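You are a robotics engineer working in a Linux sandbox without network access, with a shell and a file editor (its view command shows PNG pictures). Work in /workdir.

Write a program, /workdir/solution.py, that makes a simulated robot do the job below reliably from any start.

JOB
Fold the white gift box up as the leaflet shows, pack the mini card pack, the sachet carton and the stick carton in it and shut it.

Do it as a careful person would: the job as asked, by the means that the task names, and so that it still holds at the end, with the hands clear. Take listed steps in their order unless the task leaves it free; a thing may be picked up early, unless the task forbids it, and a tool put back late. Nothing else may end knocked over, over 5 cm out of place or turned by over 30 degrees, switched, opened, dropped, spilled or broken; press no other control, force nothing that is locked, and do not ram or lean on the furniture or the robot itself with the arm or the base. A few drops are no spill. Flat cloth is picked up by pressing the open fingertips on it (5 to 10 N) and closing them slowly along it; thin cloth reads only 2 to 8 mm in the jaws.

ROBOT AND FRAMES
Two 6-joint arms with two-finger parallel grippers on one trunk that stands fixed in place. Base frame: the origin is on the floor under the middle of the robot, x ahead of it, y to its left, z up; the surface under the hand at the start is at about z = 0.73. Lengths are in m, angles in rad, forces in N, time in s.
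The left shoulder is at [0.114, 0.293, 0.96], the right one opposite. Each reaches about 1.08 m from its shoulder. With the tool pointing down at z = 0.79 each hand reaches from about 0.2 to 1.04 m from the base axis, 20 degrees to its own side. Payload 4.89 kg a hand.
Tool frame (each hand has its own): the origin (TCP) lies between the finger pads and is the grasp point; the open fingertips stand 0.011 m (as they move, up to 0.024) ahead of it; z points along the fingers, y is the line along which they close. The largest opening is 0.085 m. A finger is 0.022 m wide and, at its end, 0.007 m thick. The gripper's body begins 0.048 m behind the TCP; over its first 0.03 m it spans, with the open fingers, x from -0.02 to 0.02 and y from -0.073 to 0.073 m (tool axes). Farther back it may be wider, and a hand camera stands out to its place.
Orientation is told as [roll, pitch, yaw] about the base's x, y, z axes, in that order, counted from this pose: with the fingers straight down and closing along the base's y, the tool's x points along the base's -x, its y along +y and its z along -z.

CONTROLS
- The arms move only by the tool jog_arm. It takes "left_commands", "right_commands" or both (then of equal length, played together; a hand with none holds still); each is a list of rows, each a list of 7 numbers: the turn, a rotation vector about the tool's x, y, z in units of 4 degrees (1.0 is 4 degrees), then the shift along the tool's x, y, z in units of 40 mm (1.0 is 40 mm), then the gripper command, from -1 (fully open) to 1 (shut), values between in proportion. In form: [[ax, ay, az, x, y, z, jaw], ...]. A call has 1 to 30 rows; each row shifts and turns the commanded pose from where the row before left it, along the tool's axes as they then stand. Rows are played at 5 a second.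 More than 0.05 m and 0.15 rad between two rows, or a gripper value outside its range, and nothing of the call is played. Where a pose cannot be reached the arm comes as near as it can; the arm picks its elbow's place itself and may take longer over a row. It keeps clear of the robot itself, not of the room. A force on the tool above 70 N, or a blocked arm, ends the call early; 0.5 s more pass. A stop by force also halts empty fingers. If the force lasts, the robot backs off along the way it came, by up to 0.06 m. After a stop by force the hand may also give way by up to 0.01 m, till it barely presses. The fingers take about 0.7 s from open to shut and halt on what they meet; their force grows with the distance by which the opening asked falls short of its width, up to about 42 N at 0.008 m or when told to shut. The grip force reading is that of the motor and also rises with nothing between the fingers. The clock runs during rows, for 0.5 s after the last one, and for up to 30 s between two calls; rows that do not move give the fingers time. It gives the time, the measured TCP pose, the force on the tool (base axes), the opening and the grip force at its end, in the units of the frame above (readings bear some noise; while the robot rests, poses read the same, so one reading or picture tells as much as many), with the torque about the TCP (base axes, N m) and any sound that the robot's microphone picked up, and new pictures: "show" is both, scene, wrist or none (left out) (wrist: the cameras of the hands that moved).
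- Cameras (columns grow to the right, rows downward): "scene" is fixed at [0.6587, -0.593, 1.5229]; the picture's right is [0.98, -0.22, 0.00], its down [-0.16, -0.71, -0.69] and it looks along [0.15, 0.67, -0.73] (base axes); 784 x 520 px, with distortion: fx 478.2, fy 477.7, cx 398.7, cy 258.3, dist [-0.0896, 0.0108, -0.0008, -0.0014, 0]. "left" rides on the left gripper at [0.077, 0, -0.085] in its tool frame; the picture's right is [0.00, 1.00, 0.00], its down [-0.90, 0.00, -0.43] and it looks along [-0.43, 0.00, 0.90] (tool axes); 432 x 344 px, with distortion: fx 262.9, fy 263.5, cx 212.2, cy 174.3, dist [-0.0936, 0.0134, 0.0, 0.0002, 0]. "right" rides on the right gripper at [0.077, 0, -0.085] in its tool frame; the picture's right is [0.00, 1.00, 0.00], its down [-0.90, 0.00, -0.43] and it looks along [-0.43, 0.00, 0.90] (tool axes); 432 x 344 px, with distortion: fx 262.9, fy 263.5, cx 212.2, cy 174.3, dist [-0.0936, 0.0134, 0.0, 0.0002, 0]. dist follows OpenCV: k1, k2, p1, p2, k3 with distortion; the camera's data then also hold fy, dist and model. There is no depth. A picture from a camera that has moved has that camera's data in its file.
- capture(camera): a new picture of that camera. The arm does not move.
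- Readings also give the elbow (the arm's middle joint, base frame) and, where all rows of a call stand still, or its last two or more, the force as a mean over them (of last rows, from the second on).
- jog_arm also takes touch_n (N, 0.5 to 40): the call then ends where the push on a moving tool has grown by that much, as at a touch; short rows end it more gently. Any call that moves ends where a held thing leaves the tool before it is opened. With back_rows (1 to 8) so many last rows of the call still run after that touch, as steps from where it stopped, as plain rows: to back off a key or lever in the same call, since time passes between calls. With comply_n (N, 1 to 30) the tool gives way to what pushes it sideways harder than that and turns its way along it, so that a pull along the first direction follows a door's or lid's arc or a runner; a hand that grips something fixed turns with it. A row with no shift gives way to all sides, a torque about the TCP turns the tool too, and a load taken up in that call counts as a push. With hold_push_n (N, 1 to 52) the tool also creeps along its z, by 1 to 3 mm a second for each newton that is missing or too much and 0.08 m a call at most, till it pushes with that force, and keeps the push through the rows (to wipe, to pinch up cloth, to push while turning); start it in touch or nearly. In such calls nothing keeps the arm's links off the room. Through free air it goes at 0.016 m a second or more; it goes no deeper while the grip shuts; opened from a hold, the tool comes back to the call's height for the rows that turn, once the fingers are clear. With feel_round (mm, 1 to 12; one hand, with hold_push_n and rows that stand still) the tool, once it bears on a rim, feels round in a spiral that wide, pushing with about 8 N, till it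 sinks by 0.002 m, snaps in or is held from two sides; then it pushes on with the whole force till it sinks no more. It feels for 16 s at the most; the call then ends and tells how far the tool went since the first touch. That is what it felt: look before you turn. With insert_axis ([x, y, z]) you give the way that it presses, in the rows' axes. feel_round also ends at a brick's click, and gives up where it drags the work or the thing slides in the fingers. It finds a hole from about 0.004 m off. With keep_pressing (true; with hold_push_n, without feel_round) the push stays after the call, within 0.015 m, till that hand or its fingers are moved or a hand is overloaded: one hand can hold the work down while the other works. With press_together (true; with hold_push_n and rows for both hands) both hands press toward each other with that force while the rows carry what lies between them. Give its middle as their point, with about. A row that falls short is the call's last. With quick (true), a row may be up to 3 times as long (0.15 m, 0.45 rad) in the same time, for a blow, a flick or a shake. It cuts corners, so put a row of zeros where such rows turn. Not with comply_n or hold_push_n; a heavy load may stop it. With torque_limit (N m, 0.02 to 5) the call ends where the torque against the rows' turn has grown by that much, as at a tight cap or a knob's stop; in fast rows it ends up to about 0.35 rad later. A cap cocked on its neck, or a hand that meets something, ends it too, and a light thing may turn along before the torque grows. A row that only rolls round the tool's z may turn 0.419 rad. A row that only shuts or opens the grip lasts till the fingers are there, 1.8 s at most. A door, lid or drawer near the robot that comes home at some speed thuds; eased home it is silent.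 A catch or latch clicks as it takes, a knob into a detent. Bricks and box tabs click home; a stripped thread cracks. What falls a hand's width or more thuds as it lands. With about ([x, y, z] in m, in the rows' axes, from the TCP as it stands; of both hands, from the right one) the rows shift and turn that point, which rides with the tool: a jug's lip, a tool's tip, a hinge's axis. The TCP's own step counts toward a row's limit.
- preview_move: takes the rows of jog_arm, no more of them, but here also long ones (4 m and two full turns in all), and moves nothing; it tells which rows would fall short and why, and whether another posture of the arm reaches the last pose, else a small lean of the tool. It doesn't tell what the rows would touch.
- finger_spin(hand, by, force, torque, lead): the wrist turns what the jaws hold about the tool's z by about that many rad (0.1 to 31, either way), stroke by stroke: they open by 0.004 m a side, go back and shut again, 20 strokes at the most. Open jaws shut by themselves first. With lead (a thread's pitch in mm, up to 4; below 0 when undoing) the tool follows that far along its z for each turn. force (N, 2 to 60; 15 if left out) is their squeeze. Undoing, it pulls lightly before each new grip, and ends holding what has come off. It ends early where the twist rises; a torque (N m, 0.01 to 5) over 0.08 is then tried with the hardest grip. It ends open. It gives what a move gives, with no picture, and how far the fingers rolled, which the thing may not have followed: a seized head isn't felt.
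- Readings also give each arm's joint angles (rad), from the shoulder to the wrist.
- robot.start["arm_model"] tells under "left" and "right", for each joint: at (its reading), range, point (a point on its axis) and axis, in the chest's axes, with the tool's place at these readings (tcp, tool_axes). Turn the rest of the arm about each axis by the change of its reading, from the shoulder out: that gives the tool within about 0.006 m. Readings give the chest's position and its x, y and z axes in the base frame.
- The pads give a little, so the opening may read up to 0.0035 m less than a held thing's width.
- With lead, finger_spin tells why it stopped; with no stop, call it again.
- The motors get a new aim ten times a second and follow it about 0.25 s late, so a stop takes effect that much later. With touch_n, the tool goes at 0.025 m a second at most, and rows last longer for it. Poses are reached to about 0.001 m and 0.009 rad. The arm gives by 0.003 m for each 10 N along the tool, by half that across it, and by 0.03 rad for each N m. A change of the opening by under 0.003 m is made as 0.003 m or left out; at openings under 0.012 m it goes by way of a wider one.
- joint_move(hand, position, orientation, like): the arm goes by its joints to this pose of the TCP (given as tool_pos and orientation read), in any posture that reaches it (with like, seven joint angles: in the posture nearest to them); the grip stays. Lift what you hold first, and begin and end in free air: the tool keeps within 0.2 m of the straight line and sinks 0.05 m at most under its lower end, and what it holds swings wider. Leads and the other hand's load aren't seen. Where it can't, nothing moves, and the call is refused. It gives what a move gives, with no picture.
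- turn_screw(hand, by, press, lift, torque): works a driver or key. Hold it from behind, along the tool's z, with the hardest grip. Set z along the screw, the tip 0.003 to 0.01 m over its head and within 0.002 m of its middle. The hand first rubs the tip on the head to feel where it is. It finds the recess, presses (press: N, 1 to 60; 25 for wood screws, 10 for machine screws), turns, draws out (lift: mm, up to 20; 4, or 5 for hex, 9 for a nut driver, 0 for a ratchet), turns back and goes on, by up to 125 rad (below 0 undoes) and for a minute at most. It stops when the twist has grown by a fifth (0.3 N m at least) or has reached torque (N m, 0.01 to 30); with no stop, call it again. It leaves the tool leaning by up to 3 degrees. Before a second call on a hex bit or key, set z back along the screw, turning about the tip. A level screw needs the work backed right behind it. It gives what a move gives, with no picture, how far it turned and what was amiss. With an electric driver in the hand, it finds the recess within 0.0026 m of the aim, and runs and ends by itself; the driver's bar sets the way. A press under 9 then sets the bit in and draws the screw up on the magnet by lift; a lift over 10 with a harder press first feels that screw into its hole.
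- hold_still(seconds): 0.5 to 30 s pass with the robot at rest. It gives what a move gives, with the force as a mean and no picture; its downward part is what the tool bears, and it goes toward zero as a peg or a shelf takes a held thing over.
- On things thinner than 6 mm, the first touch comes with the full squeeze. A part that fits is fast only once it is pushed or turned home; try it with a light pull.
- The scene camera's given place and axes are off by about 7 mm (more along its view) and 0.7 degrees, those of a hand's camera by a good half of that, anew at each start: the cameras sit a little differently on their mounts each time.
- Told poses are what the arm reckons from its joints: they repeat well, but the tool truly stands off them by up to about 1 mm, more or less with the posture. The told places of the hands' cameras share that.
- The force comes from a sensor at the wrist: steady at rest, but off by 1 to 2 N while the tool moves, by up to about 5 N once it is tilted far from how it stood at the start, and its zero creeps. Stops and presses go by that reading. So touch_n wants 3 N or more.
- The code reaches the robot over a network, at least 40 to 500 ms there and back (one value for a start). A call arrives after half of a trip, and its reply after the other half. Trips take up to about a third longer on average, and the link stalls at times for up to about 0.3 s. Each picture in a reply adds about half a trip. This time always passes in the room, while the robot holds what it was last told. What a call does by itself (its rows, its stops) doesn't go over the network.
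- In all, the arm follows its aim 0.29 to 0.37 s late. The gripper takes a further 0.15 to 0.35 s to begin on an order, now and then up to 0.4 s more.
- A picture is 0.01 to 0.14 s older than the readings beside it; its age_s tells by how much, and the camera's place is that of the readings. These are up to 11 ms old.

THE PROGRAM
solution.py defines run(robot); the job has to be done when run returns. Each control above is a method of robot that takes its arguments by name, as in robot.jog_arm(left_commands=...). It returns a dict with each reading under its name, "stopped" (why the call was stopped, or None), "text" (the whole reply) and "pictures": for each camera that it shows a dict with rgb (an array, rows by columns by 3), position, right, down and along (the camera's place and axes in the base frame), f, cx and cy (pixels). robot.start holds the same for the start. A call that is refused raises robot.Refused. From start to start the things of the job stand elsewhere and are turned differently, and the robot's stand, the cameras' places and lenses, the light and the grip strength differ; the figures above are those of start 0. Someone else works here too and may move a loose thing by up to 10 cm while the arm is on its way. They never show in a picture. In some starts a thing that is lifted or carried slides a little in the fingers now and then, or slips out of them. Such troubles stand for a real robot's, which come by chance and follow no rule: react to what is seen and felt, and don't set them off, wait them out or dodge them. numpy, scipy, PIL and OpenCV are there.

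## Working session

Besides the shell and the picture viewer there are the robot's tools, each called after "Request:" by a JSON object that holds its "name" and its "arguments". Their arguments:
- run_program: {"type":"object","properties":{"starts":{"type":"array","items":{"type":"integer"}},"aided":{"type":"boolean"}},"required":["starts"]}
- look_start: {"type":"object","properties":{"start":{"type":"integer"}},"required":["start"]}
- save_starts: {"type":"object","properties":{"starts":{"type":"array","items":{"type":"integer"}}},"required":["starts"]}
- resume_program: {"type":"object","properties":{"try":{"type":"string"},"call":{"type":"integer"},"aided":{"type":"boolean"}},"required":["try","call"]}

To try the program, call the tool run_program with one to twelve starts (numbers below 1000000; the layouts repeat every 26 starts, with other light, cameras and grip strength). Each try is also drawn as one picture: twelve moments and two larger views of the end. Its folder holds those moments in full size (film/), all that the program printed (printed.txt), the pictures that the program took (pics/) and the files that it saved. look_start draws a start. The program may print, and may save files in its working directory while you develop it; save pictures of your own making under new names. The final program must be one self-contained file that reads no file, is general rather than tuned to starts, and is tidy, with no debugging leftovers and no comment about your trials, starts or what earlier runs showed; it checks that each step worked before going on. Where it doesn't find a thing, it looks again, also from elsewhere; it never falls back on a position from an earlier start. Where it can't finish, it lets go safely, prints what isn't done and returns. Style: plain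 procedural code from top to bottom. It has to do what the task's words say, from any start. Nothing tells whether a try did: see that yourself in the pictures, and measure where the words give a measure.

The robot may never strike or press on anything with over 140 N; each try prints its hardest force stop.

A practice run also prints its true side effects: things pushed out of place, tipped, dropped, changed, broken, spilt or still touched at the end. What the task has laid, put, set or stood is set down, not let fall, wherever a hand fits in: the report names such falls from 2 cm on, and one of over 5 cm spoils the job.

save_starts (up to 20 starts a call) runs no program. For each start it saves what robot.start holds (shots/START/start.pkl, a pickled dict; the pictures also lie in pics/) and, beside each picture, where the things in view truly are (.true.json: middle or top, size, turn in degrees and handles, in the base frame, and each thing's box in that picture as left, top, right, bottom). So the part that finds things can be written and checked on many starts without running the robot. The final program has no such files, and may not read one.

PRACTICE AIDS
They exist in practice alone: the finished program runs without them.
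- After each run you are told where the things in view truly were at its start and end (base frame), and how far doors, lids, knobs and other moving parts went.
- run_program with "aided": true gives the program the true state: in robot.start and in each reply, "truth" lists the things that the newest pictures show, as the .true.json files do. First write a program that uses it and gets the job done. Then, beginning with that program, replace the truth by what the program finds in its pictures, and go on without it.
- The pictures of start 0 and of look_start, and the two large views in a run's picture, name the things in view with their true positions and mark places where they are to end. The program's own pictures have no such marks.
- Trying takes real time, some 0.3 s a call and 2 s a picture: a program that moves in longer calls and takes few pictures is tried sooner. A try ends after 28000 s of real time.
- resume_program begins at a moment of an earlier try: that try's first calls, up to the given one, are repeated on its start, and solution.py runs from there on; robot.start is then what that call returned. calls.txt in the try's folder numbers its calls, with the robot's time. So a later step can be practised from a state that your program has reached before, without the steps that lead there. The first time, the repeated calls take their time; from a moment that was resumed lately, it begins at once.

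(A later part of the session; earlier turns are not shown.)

```bash
cd /workdir && ls && ls dev bak && cat dev/p_pack.py
```

```text
bak
dev
pics
runs
shots
solution.py
start0
bak:
69
final1
final2
final3
final4
final5
p_fold.py
p_lid.py
p_move.py
p_pack.py
p_see.py
wip6

dev:
ALL
drops.py
ed.py
extra.py
final
grip.py
harness.py
items.py
kin.py
last
lay.py
lib0.py
lib1.py
m1.png
m2.png
mk
mk2
mock.py
mont.py
names.py
p_fold.py
p_lid.py
p_move.py
p_pack.py
p_run.py
p_see.py
poses.py
smoke.py
t_all.py
t_col.py
t_edge.py
t_fit.py
t_item.py
t_items.py
t_level.py
t_lib.py
t_mask.py
t_see.py
t_state.py
t_survey.py
t_wall.py
t_wide.py
tail
util.py
# ---------------------------------------------------------------- packing

def item_camera(hand, middle, yaw, period=180.0):
    """Of the headings along an item, the one nearest to the shoulder, in the box frame."""
    toward = heading(ARM_BASE[hand] - middle)
    return toward + wrap(yaw - toward, period) - state["box"]["yaw"]


def wide_views(hand):
    """Pictures of the table: from the fixed camera, again with the arms out of its way, then from the hand."""
    yield snap("scene")
    for either in ARM_BASE:
        stow(either)
    yield snap("scene")
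    for x, y in ((-80, -330), (0, 0), (-220, -200)):
        yield look(hand, x, y, heading(to_box(ARM_BASE[hand]) - (x, y, 0)), 300, -15)


def rough_place(hand, name):
    """Where an item shows in a wide view; a poor fit counts only if no view gives a better one."""
    fits = []
    for view in wide_views(hand):
        found = find_item(view, name, box_origin(), 700)
        if found and found[2] < 16:
            fits.append(found)
            if found[2] < 6:
                break
    if not fits:
        raise Unfinished(f"the {name} was not found")
    return min(fits, key=lambda one: one[2])[0]


def spot_item(hand, name, middle):
    """Middle and heading of an item, measured from close above it; `middle` is where it was last seen."""
    fits, height = [], 170
    for swing in (0, 0, 0, 35, 35, -35, -35, 0):
        found = find_item(look(hand, *to_box(middle)[:2], shoulder_side(hand) + swing, height), name, middle, 130)
        if not found or found[2] > 16:
            middle, height = rough_place(hand, name), 170
            continue
        beyond = stretch(hand, found[0]) > GRASP_REACH
        if beyond or (height < 170 and np.linalg.norm(found[0] - middle) < 12):
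            fits.append(found)
            if found[2] < 2.5:
                break
        middle, height = found[0], 150 if beyond else 100
    if not fits:
        raise Unfinished(f"the {name} could not be measured")
    return min(fits, key=lambda one: one[2])[:2]


def needed_pull(hand, name, middle):
    """The way, in the box frame, that an item has to come before the hand can grasp it."""
    inward = (ARM_BASE[hand] - middle) * (1, 1, 0) / stretch(hand, middle)
    too_far = max(0.0, stretch(hand, middle) - GRASP_REACH)
    too_left = max(0.0, 3.5 * (wall_lean(hand, to_box(middle), attitude()) - 470 / SIZES[name][1]))
    return (too_far * inward + too_left * table_side()[1]) @ box_axes()


def draw_nearer(hand, name, middle, yaw):
    """Hook a fingertip behind an item that lies too far off to grasp, and draw it closer."""
    way = needed_pull(hand, name, middle)
    side = heading(way) + wrap(yaw - state["box"]["yaw"] - heading(way), 90.0)
    toward = heading(ARM_BASE[hand] - middle) - state["box"]["yaw"]
    half = (corners_of(name, yaw) @ box_axes() @ unit(side)).max()
    lean = np.clip((stretch(hand, middle) + half - 870) / 4.6, 0, 42)
    axes = attitude(toward + wrap(side + 90 - toward, 180.0), toward, lean)
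    axes = off_wall(hand, to_box(middle) - (half + 18) * unit(side), axes) @ axes
    start = to_box(middle) - (half + bulge(axes, unit(side)) + 9) * unit(side) + (7 + bulge(axes, Z)) * Z
    pull = 9 + (np.linalg.norm(way) + 10) / np.cos(np.radians(heading(way) - side))
    go_over(hand, start + 25 * Z, axes, height=90)
    move(hand, [at(start, axes)], step=5, touch_n=6)
    move(hand, [shifted(hand, pull * unit(side))], step=10, touch_n=15)
    move(hand, [shifted(hand, 8 * (Z - unit(side)))])
    travel(hand, [rise(hand, 60)])
    note("drawn", hand, None)


def lacking_room(name, middle, yaw):
    """How much too near to the front wall an item lies, outside the box, for a finger to get between them."""
    x, y, _ = to_box(middle + corners_of(name, yaw)).T
    in_front = y.mean() < -WALL_Y and x.min() < SIDE_X and x.max() > -SIDE_X
    return max(0.0, y.max() + WALL_Y + FINGER_ROOM) if in_front else 0.0


def make_room(hand, lacking):
    """Slide the box away from an item that has fallen against it."""
    stow("left")
    state["station"] = to_world((0, lacking + 12, 0)), state["box"]["yaw"]
    slide_box(4)
    if hand == "left":
        stow("right")


def grasp(hand, name, middle, yaw, across, offset):
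    """Take an item across its length (0) or width (1), `offset` from its middle; tells whether it is in the fingers."""
    size = SIZES[name][across]
    toward = heading(ARM_BASE[hand] - middle) - state["box"]["yaw"]
    lean = max(0.0, (stretch(hand, middle) - 905) / 4.6)
    axes = attitude(item_camera(hand, middle, yaw + 90 - 90 * across), toward, lean)
    axes = off_wall(hand, to_box(middle), axes) @ axes
    height = 7.5 + bulge(axes, Z) + 0.3 * size * abs(axes[2, 1])
    place, axes, _ = at(to_box(middle) + offset * unit(heading(axes[:, 0])) + height * Z, axes, size)
    gap = min(85.0, size + 14)
    travel(hand, [(place + 85 * Z, axes, gap)])
    if not move(hand, [(place, axes, gap)], step=5, touch_n=6):
        place = state[hand][0] + 1.5 * Z
        if tip(hand)[2] > to_box(middle)[2] + ITEM_TOP - 2:
            return False
    move(hand, [(place, axes, size - 5)], rest=4)
    note("grasp", hand, None)
    return abs(opening(hand) - size + 0.5) < 2.5


def carry(hand, place, axes):
    """Carry the held item above the box's walls and lower it onto a place; tells whether it got down."""
    gap = state[hand + "_gap"]
    if not move(hand, [rise(hand, 78), (place + 73 * Z, axes, gap)], step=25, rest=1, carrying=True):
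        return False
    for _ in range(2):
        move(hand, [(place - 2 * Z, axes, gap)], step=4, carrying=True, touch_n=6)
        if measured(hand)[0][2] < place[2] + 8:
            break
    return measured(hand)[0][2] < place[2] + 8 + ITEM_HEIGHT


def put_in(hand, name, across, offset):
    """Set the held item down in the box, or else back where it lay. Held by its ends, it has to stay off the sides."""
    place, axes = state[hand]
    camera = item_camera(hand, box_origin(), state["box"]["yaw"] + 90 - 90 * across)
    level = attitude(camera, camera, -np.degrees(np.arcsin(axes[2, 0])))
    x, y = SLOTS[name]
    point = (x if across else np.clip(x, -18, 18), y, 7.0 + bulge(level, Z)) + offset * unit(camera)
    if not carry(hand, *at(point, level, SIZES[name][across])[:2]):
        carry(hand, place, axes)
        raise Unfinished(f"something is in the way of the {name}")
    note("set", hand, None)


def is_packed(name, middle, yaw, slack):
    """Within `slack` of its place in the box, and clear of where the wings and the flap come down."""
    x, y, _ = to_box(middle + corners_of(name, yaw)).T
    astray = np.abs(np.column_stack([x, y]) - SLOTS[name]) - np.divide(SIZES[name], 2)
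    return astray.max() < slack and np.abs(x).max() < 90 and -66 < y.min() and y.max() < 78


def pack_items(hand, places):
    """Put each item in its place and look at it there. One that has fallen is picked up and set down again."""
    tries, set_down = dict.fromkeys(places, 0), set()

    def turn_of(name):
        """First one that may lie on another, or astray in the box; last one that must be drawn past the others."""
        x, y, raised = to_box(places[name])
        pull = np.linalg.norm(needed_pull(hand, name, places[name]))
        return raised < ITEM_HEIGHT / 2, abs(x) > SIDE_X or abs(y) > WALL_Y, tries[name] // 5, pull, tries[name]

    for _ in range(30):
        name = min(tries, key=turn_of)
        locate(y=20, hand=hand)
        places[name], yaw = spot_item(hand, name, places[name])
        stubborn = tries[name] >= 5
        if (name in set_down or stubborn) and is_packed(name, places[name], yaw, 200 if stubborn else 9):
            del tries[name]
            if not tries:
                return
        elif lacking := lacking_room(name, places[name], yaw):
            make_room(hand, lacking)
        elif name == min(tries, key=turn_of):
            set_down.discard(name)
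            try:
                if needed_pull(hand, name, places[name]).any():
                    draw_nearer(hand, name, places[name], yaw)
                else:
                    grips = [grip for grip in GRIPS if SIZES[name][grip[0]] < 82]
                    grip = grips[tries[name] % len(grips)]
                    tries[name] += 1
                    if not grasp(hand, name, places[name], yaw, *grip):
                        raise Unfinished(f"the {name} is not in the fingers")
                    put_in(hand, name, *grip)
                    set_down.add(name)
            except Unfinished as trouble:
                print("Trouble:", trouble)
            places[name] = to_world((*tip(hand)[:2], ITEM_HEIGHT))
            move(hand, [shifted(hand, 0 * Z, min(85.0, state[hand + "_gap"] + 13))], rest=3)
    raise Unfinished("not packed: " + ", ".join(tries))


def pack():
    places = {name: rough_place("right", name) for name in SIZES}
    hand = min(ARM_BASE, key=lambda name: stretch(name, places["mini card pack"]) + stretch(name, box_origin()))
    stow("left" if hand == "right" else "right")
    if hand == "left":
        views = [look(hand, 0, 20, camera, height) for camera, height in ((0, 230), (-70, 150))]
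        state["box"] = fit(views, state["box"], mount_doubts(hand))
        learn_white(views[0])
        note("survey", None, views)
    pack_items(hand, places)
    if hand == "left":
        stow(hand)
```

```bash
cd /workdir && cat dev/p_move.py && cat dev/p_run.py && cat dev/drops.py
```

```text
"""Fold the white gift box as the leaflet shows, pack the three items in it and shut it.

One hand holds the card down while the other folds. Creases spring back, so each
panel is folded past its place and held there. After each step a jointed model of
the box is fitted to a hand camera's picture to see where it is and how it stands.
"""
import re

import cv2
import numpy as np
from scipy.optimize import least_squares
from scipy.spatial.transform import Rotation

# Box frame, in mm: origin under the middle of the base, +x toward the side
# that faces the robot, +y toward the lid, +z up from the table.
SIDE_X, EAR_Y, WALL_Y, WALL = 101.5, 78.2, 81.5, 58.2
LID_Y, FLAP_Y, WING_X = 139.7, 292.6, 97.0
WING, FLAP, STRIP, INNER = 49.4, 49.4, 6.9, 54.6
HALF = 1.5
TABLE_Z = 730.0
X, Y, Z = np.eye(3)
ARM_BASE = {"left": np.array([60.0, 420.0, 960.0]), "right": np.array([60.0, -420.0, 960.0])}
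WRIST_OFFSET = 134.0  # of the wrist from the upright plane of the arm

SIDE_LIMITS, EAR_LIMITS = (82, 98), (83, 101)  # degrees at which the front wall can roll over them
EDGE_INSET = 60.0    # from the table's edge to the base's middle, so that the near side stands out
ELBOW_ROOM = 525.0   # that the left arm needs between the box and the table's left end
GRASP_REACH = 922.0  # from the shoulder, with the fingers about plumb
LANDING = 1.2        # mm a row at which a fingertip may meet the table
FORK = 70.0          # opening of the hand that shuts the lid
FINGER_ROOM = 28.0   # that a grasping finger needs between an item and a wall

# Length and width of each item, and where it goes in the box.
SIZES = {"mini card pack": (80.0, 52.0), "sachet carton": (85.0, 48.0), "stick carton": (75.0, 26.0)}
SLOTS = {"mini card pack": (-45.0, -4.0), "sachet carton": (43.0, -4.0), "stick carton": (0.0, 54.0)}
ITEM_HEIGHT, ITEM_TOP = 16.0, 19.5
# Grips to try in turn: across an item's width (1) or length (0), and how far from its middle.
GRIPS = ((1, 0.0), (1, 0.0), (0, 0.0), (1, 22.0), (1, -22.0))
# Colours as the logarithms of red and of blue over green, counted from the white card's.
# The last two only keep other things from being taken for an item or the tray.
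TINTS = {"mini card pack": (0.15, -1.42), "sachet carton": (0.57, -0.83), "stick carton": (-0.87, -0.44),
         "tray": (-0.54, 0.02), "blue": (-0.27, 0.27), "violet": (0.5, 0.3)}

state = {}


class Unfinished(Exception):
    """A step cannot be completed."""


# ---------------------------------------------------------------- geometry

def turn(axis, degrees):
    return cv2.Rodrigues(np.asarray(axis, float) * np.radians(degrees))[0]


def heading(vector):
    return float(np.degrees(np.arctan2(vector[1], vector[0])))


def unit(degrees):
    return np.array([np.cos(np.radians(degrees)), np.sin(np.radians(degrees)), 0.0])


def wrap(degrees, period=360.0):
    return (degrees + period / 2) % period - period / 2


def attitude(camera=0.0, toward=0.0, lean=0.0):
    """Tool axes: camera on the side `camera`, top leaning by `lean` to the side `toward`."""
    return turn(unit(toward + 90), lean) @ turn(Z, camera) @ np.diag([1.0, -1.0, -1.0])


def box_origin():
    return np.array([state["box"]["x"], state["box"]["y"], TABLE_Z])


def box_axes():
    return turn(Z, state["box"]["yaw"])


def set_box(origin, yaw):
    state["box"].update(x=origin[0], y=origin[1], yaw=yaw)


def to_world(point):
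    return box_origin() + np.asarray(point, float) @ box_axes().T


def to_box(point):
    return (np.asarray(point, float) - box_origin()) @ box_axes()


def shoulder_side(hand):
    return heading(to_box(ARM_BASE[hand]))


def stretch(hand, point):
    """Level distance of a point from a shoulder."""
    return float(np.linalg.norm((point - ARM_BASE[hand])[:2]))


def table_side():
    """Direction from the robot into the table, and the one along its edge to the right."""
    return unit(state["inward"]), unit(state["inward"] - 90)


def wall_lean(hand, point, axes):
    """Degrees that the left hand must lean to the right for its wrist to stay short of the table's left end."""
    wrist = to_world(point - 253 * axes[:, 2])
    bearing = np.radians(heading(wrist - ARM_BASE[hand]) - state["inward"])
    slant = bearing + np.arcsin(min(1.0, WRIST_OFFSET / stretch(hand, wrist)))
    extent = 194 * np.cos(slant) - 60 * np.sin(slant) - wrist @ table_side()[1]
    return max(0.0, extent + 6 - state["left end"]) / 3.5 if hand == "left" else 0.0


def off_wall(hand, point, axes):
    """The turn, in the box frame, that gives a hand that lean."""
    return turn(table_side()[0] @ box_axes(), wall_lean(hand, point, axes))


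def tip_length(opening):
    """How far the fingertips stand ahead of the TCP."""
    return np.sqrt(57.5 ** 2 - (opening / 2 - 5.7) ** 2) - 33.0


def bulge(axes, direction):
    """How far the shut fingertips reach from their middle along a direction."""
    return 11 * abs(axes[:, 0] @ direction) + 6.5 * abs(axes[:, 1] @ direction)


# ---------------------------------------------------------------- motion

def measured(hand):
    reply = state["reply"]
    axes = Rotation.from_euler("xyz", reply[hand + "_orientation"]).as_matrix() @ np.diag([-1.0, 1.0, -1.0])
    return 1000 * np.array(reply[hand + "_tool_pos"]), axes


def opening(hand):
    return 1000 * state["reply"][hand + "_grip_width"]


def fingertips(waypoint):
    place, axes, gap = waypoint
    return to_box(place + axes[:, 2] * tip_length(gap))


def tip(hand):
    return fingertips((*measured(hand), opening(hand)))


def force(hand):
    """Force on the tool in box axes, counted from its last rest in free air."""
    return (np.array(state["reply"][hand + "_force"]) - state[hand + "_zero"]) @ box_axes()


def settle(hand):
    """Take the present pose and force of a free hand as its reference."""
    state[hand] = measured(hand)
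    state[hand + "_zero"] = np.array(state["reply"][hand + "_force"])


def at(point, axes, gap=0.0):
    """Waypoint with the middle of the fingertips at a point of the box frame."""
    axes = box_axes() @ axes
    return to_world(point) - axes[:, 2] * tip_length(gap), axes, gap


def shifted(hand, shift, gap=None):
    place, axes = state[hand]
    return place + box_axes() @ np.asarray(shift, float), axes, state[hand + "_gap"] if gap is None else gap


def lean_and_twist(hand, place, axes):
    """Split tool axes into a lean and a twist that never crosses the wrist's end stop."""
    up = -axes[:, 2]
    lean = unit(heading(up) + 90) * np.arccos(np.clip(up[2], -1, 1))
    twist = heading(Rotation.from_rotvec(-lean).apply(axes[:, 0]))
    inward = ARM_BASE[hand] - place - 242 * up
    offset = np.degrees(np.arcsin(min(1.0, WRIST_OFFSET / np.hypot(*inward[:2]))))
    middle = heading(inward) + (offset if hand == "left" else -offset)
    return np.append(lean, middle + wrap(twist - middle)), middle


def plan(hand, waypoints, step):
    """Rows of jog_arm through the waypoints, with the pose after each row."""
    place, axes = state[hand]
    rows, poses = [], []
    for goal, goal_axes, gap in waypoints:
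        begin = place
        first, first_middle = lean_and_twist(hand, place, axes)
        last, last_middle = lean_and_twist(hand, goal, goal_axes)
        last[3] += wrap(last_middle - first_middle) - (last_middle - first_middle)
        if Rotation.from_matrix(axes.T @ goal_axes).magnitude() < 0.6:
            last[3] = first[3] + wrap(last[3] - first[3])
        swing = np.linalg.norm(last[:3] - first[:3]) ** 2 + np.radians(last[3] - first[3]) ** 2
        count = max(1, int(np.ceil(max(np.linalg.norm(goal - begin) / step, np.sqrt(swing) / 0.125) - 1e-6)))
        for share in np.arange(1, count + 1) / count:
            mix = first + share * (last - first)
            new_axes = Rotation.from_rotvec(mix[:3]).as_matrix() @ attitude(mix[3])
            new_place = begin + share * (goal - begin)
            spin = Rotation.from_matrix(axes.T @ new_axes).as_rotvec(degrees=True)
            rows.append([*(spin / 4), *(axes.T @ (new_place - place) / 40), np.clip(1 - gap / 42.5, -1, 1)])
            place, axes = new_place, new_axes
            poses.append((place, axes, gap))
    return [[float(value) for value in row] for row in rows], poses


def take_reply(reply):
    state["reply"] = reply
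    state["clicked"] |= bool(re.search(r"heard:.*click", reply["text"]))


def move(hand, waypoints, step=45.0, rest=0, carrying=False, **options):
    """Play the waypoints; tells whether the move ran to its end."""
    rows, poses = plan(hand, waypoints, step)
    rows += [[0.0] * 6 + rows[-1][6:]] * rest
    state[hand + "_gap"] = waypoints[-1][2]
    for first in range(0, len(rows), 30):
        take_reply(state["robot"].jog_arm(**{hand + "_commands": rows[first:first + 30]}, **options))
        why = state["reply"]["stopped"]
        if why:
            state[hand] = measured(hand)
            if "left the tool" not in why:
                return False
            if carrying:
                raise Unfinished("the item slipped out of the fingers")
            row = re.search(r"row (\d+)", why)
            done = first + (int(row.group(1)) - 1 if row else 0)
            return move(hand, poses[min(done, len(poses) - 1):], step * 1.01, rest, **options)
    state[hand] = measured(hand) if "hold_push_n" in options else poses[-1][:2]
    return True


def wait(seconds):
    take_reply(state["robot"].hold_still(seconds=seconds))


def push(hand, waypoints, limit, step=45.0, rest=0):
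    """Move against the card, and stop where it resists more than a crease does."""
    if not move(hand, waypoints, step, rest, touch_n=limit):
        raise Unfinished(f"the card jammed against the {hand} hand")


def travel(hand, waypoints, step=45.0):
    """Move through free air and make sure that the hand got there."""
    for allowed in (2.5, 5.0):
        done = move(hand, waypoints, step, rest=1)
        settle(hand)
        waypoints = waypoints[-1:]
        place, axes = state[hand]
        askew = np.degrees(Rotation.from_matrix(axes.T @ waypoints[0][1]).magnitude())
        if not done:
            break
        if np.linalg.norm(place - waypoints[0][0]) < allowed and askew < allowed / 1.5:
            return
    raise Unfinished(f"the {hand} hand did not reach its place")


def rise(hand, height=130.0):
    """Waypoint straight above the present one."""
    place, axes = state[hand]
    return shifted(hand, Z * max(0.0, height - to_box(place + 24 * axes[:, 2])[2]))


def go_over(hand, point, axes, gap=0.0, height=130.0):
    """Rise, cross over and come down to a point of the box frame."""
    travel(hand, [rise(hand, height), at((point[0], point[1], max(height, point[2])), axes, gap), at(point, axes, gap)])


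def unpin(hand):
    """Lift a hand off the card and draw it back along its fingers."""
    move(hand, [shifted(hand, 12 * Z), shifted(hand, 12 * Z - 25 * state[hand][1][:, 2] @ box_axes())], step=12, rest=1)
    settle(hand)


def pin(hand, x, y, axes, load=22.0, height=2 * HALF):
    """Hold the card down with shut fingertips until the hand is moved again."""
    level = height + bulge(axes, Z)
    state["pinning"] = hand
    go_over(hand, (x, y, level + 5), axes)
    move(hand, [at((x, y, level - 8 - 25 * (1 + axes[2, 2])), axes)], step=2 * LANDING)
    move(hand, [shifted(hand, 0 * Z)], rest=3, hold_push_n=load, keep_pressing=True)
    note("pin", hand, None)
    set_box(to_world(0.85 * (tip(hand) - (x, y, 0))), state["box"]["yaw"])
    if force(hand)[2] < 0.5 * load or tip(hand)[2] > level + 5:
        raise Unfinished("the card could not be held down")


def leaning_left(lean, toward=-45.0):
    """Axes for the left hand that lean to the near front, camera up and clear of the wrist's stop."""
    return attitude(min(toward + 180, shoulder_side("left") + 165), toward, lean)


def stow(hand):
    """Take a hand back in front of its own shoulder."""
    direction = state["inward"] - 15
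    home = ARM_BASE[hand] + 380 * unit(direction)
    if np.linalg.norm(measured(hand)[0] - home) > 10:
        travel(hand, [rise(hand), (home, attitude(direction + 180), state[hand + "_gap"])])


def clear_hands():
    """Lift both hands off the work, the holding one last, and take the left one aside."""
    for hand in sorted(ARM_BASE, key=lambda name: name == state.get("pinning")):
        if tip(hand)[2] > 140:
            continue
        unpin(hand)
        point, axes = np.array([250, -220, 150]), attitude(shoulder_side(hand))
        aside = [at(point, off_wall(hand, point, axes) @ axes)] if hand == "left" else []
        travel(hand, [rise(hand, 150), *aside])
# ---------------------------------------------------------------- the job

STEPS = [("finding the blank", survey), ("folding up the sides", fold_sides), ("folding in the ears", fold_ears),
         ("locking the front wall", fold_front), ("folding the wings and the flap", fold_lid_panels),
         ("raising the lid", lift_lid), ("packing the three items", pack), ("shutting the lid", shut_box)]


def begin(robot):
    state.clear()
    state.update(robot=robot, reply=robot.start, inward=0.0, station=None, white={}, clicked=False,
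                 box=dict.fromkeys(["x", "y", "yaw", *PANELS], 0.0))
    for hand in ARM_BASE:
        settle(hand)
        state[hand + "_gap"] = min(85.0, opening(hand))


def withdraw(robot):
    """Let go with each hand that is still down at the work, and lift it."""
    for hand in ARM_BASE:
        try:
            settle(hand)
            if tip(hand)[2] < 125:
                if opening(hand) > state[hand + "_gap"] + 2:
                    move(hand, [shifted(hand, 0 * Z, min(85.0, opening(hand) + 10))], rest=3)
                unpin(hand)
                move(hand, [rise(hand, 180)], step=15, touch_n=15)
        except robot.Refused as trouble:
            print(f"The {hand} hand could not be lifted:", trouble)


def run(robot):
    begin(robot)
    for number, (_, step) in enumerate(STEPS):
        try:
            step()
        except (Unfinished, robot.Refused) as trouble:
            print("Stopped:", trouble)
            print("Not done:", ", ".join(name for name, _ in STEPS[number:]))
            withdraw(robot)
            return
    print("The box is folded, packed and shut.")

import random
def truth_of(name,hand):
    r=state['robot'].capture(camera='scene'); t=things(r).get(name)
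    if not t: t=things(state['robot'].capture(camera=hand)).get(name)
    return 'unseen' if not t else '%s yaw%.0f'%(to_box(1000*np.array(t['centre'])).round(),wrap(t['yaw']-state['box']['yaw'],180))
def drop(hand,name,y):
    locate(y=20,hand=hand)
    m,yaw=spot_item(hand,name,to_world((*SLOTS[name],0)))
    if not grasp(hand,name,m,yaw,1,0.): raise Unfinished('test grasp')
    place,axes=state[hand]; gap=state[hand+'_gap']; x=SLOTS[name][0]
    def wp(x,y,g):
        p=to_box(place); return to_world((x,y,p[2]+73)),axes,g
    move(hand,[rise(hand,78),wp(x+random.uniform(-20,20),y-100,gap)],step=25,rest=1)
    _move(hand,[wp(x,y,gap),wp(x,y+50,gap+16)],step=25,rest=2)
    state[hand+'_gap']=gap
    places={name:to_world((*tip(hand)[:2],ITEM_HEIGHT))}
    move(hand,[shifted(hand,0*Z,min(85.,gap+13))],rest=3)
    locate(y=20,hand=hand)
    log('DROP',name,y,'->',truth_of(name,hand),'t%.0f'%state['reply']['time'])
    state['robot'].capture(camera=hand)
    try: pack_items(hand,places)
    finally: log('END',truth_of(name,hand),'t%.0f'%state['reply']['time'])
def drops():
    for k in range(NDROPS):
        name=random.choice(list(SIZES)); drop(HAND,name,round(random.uniform(*YS)))
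```

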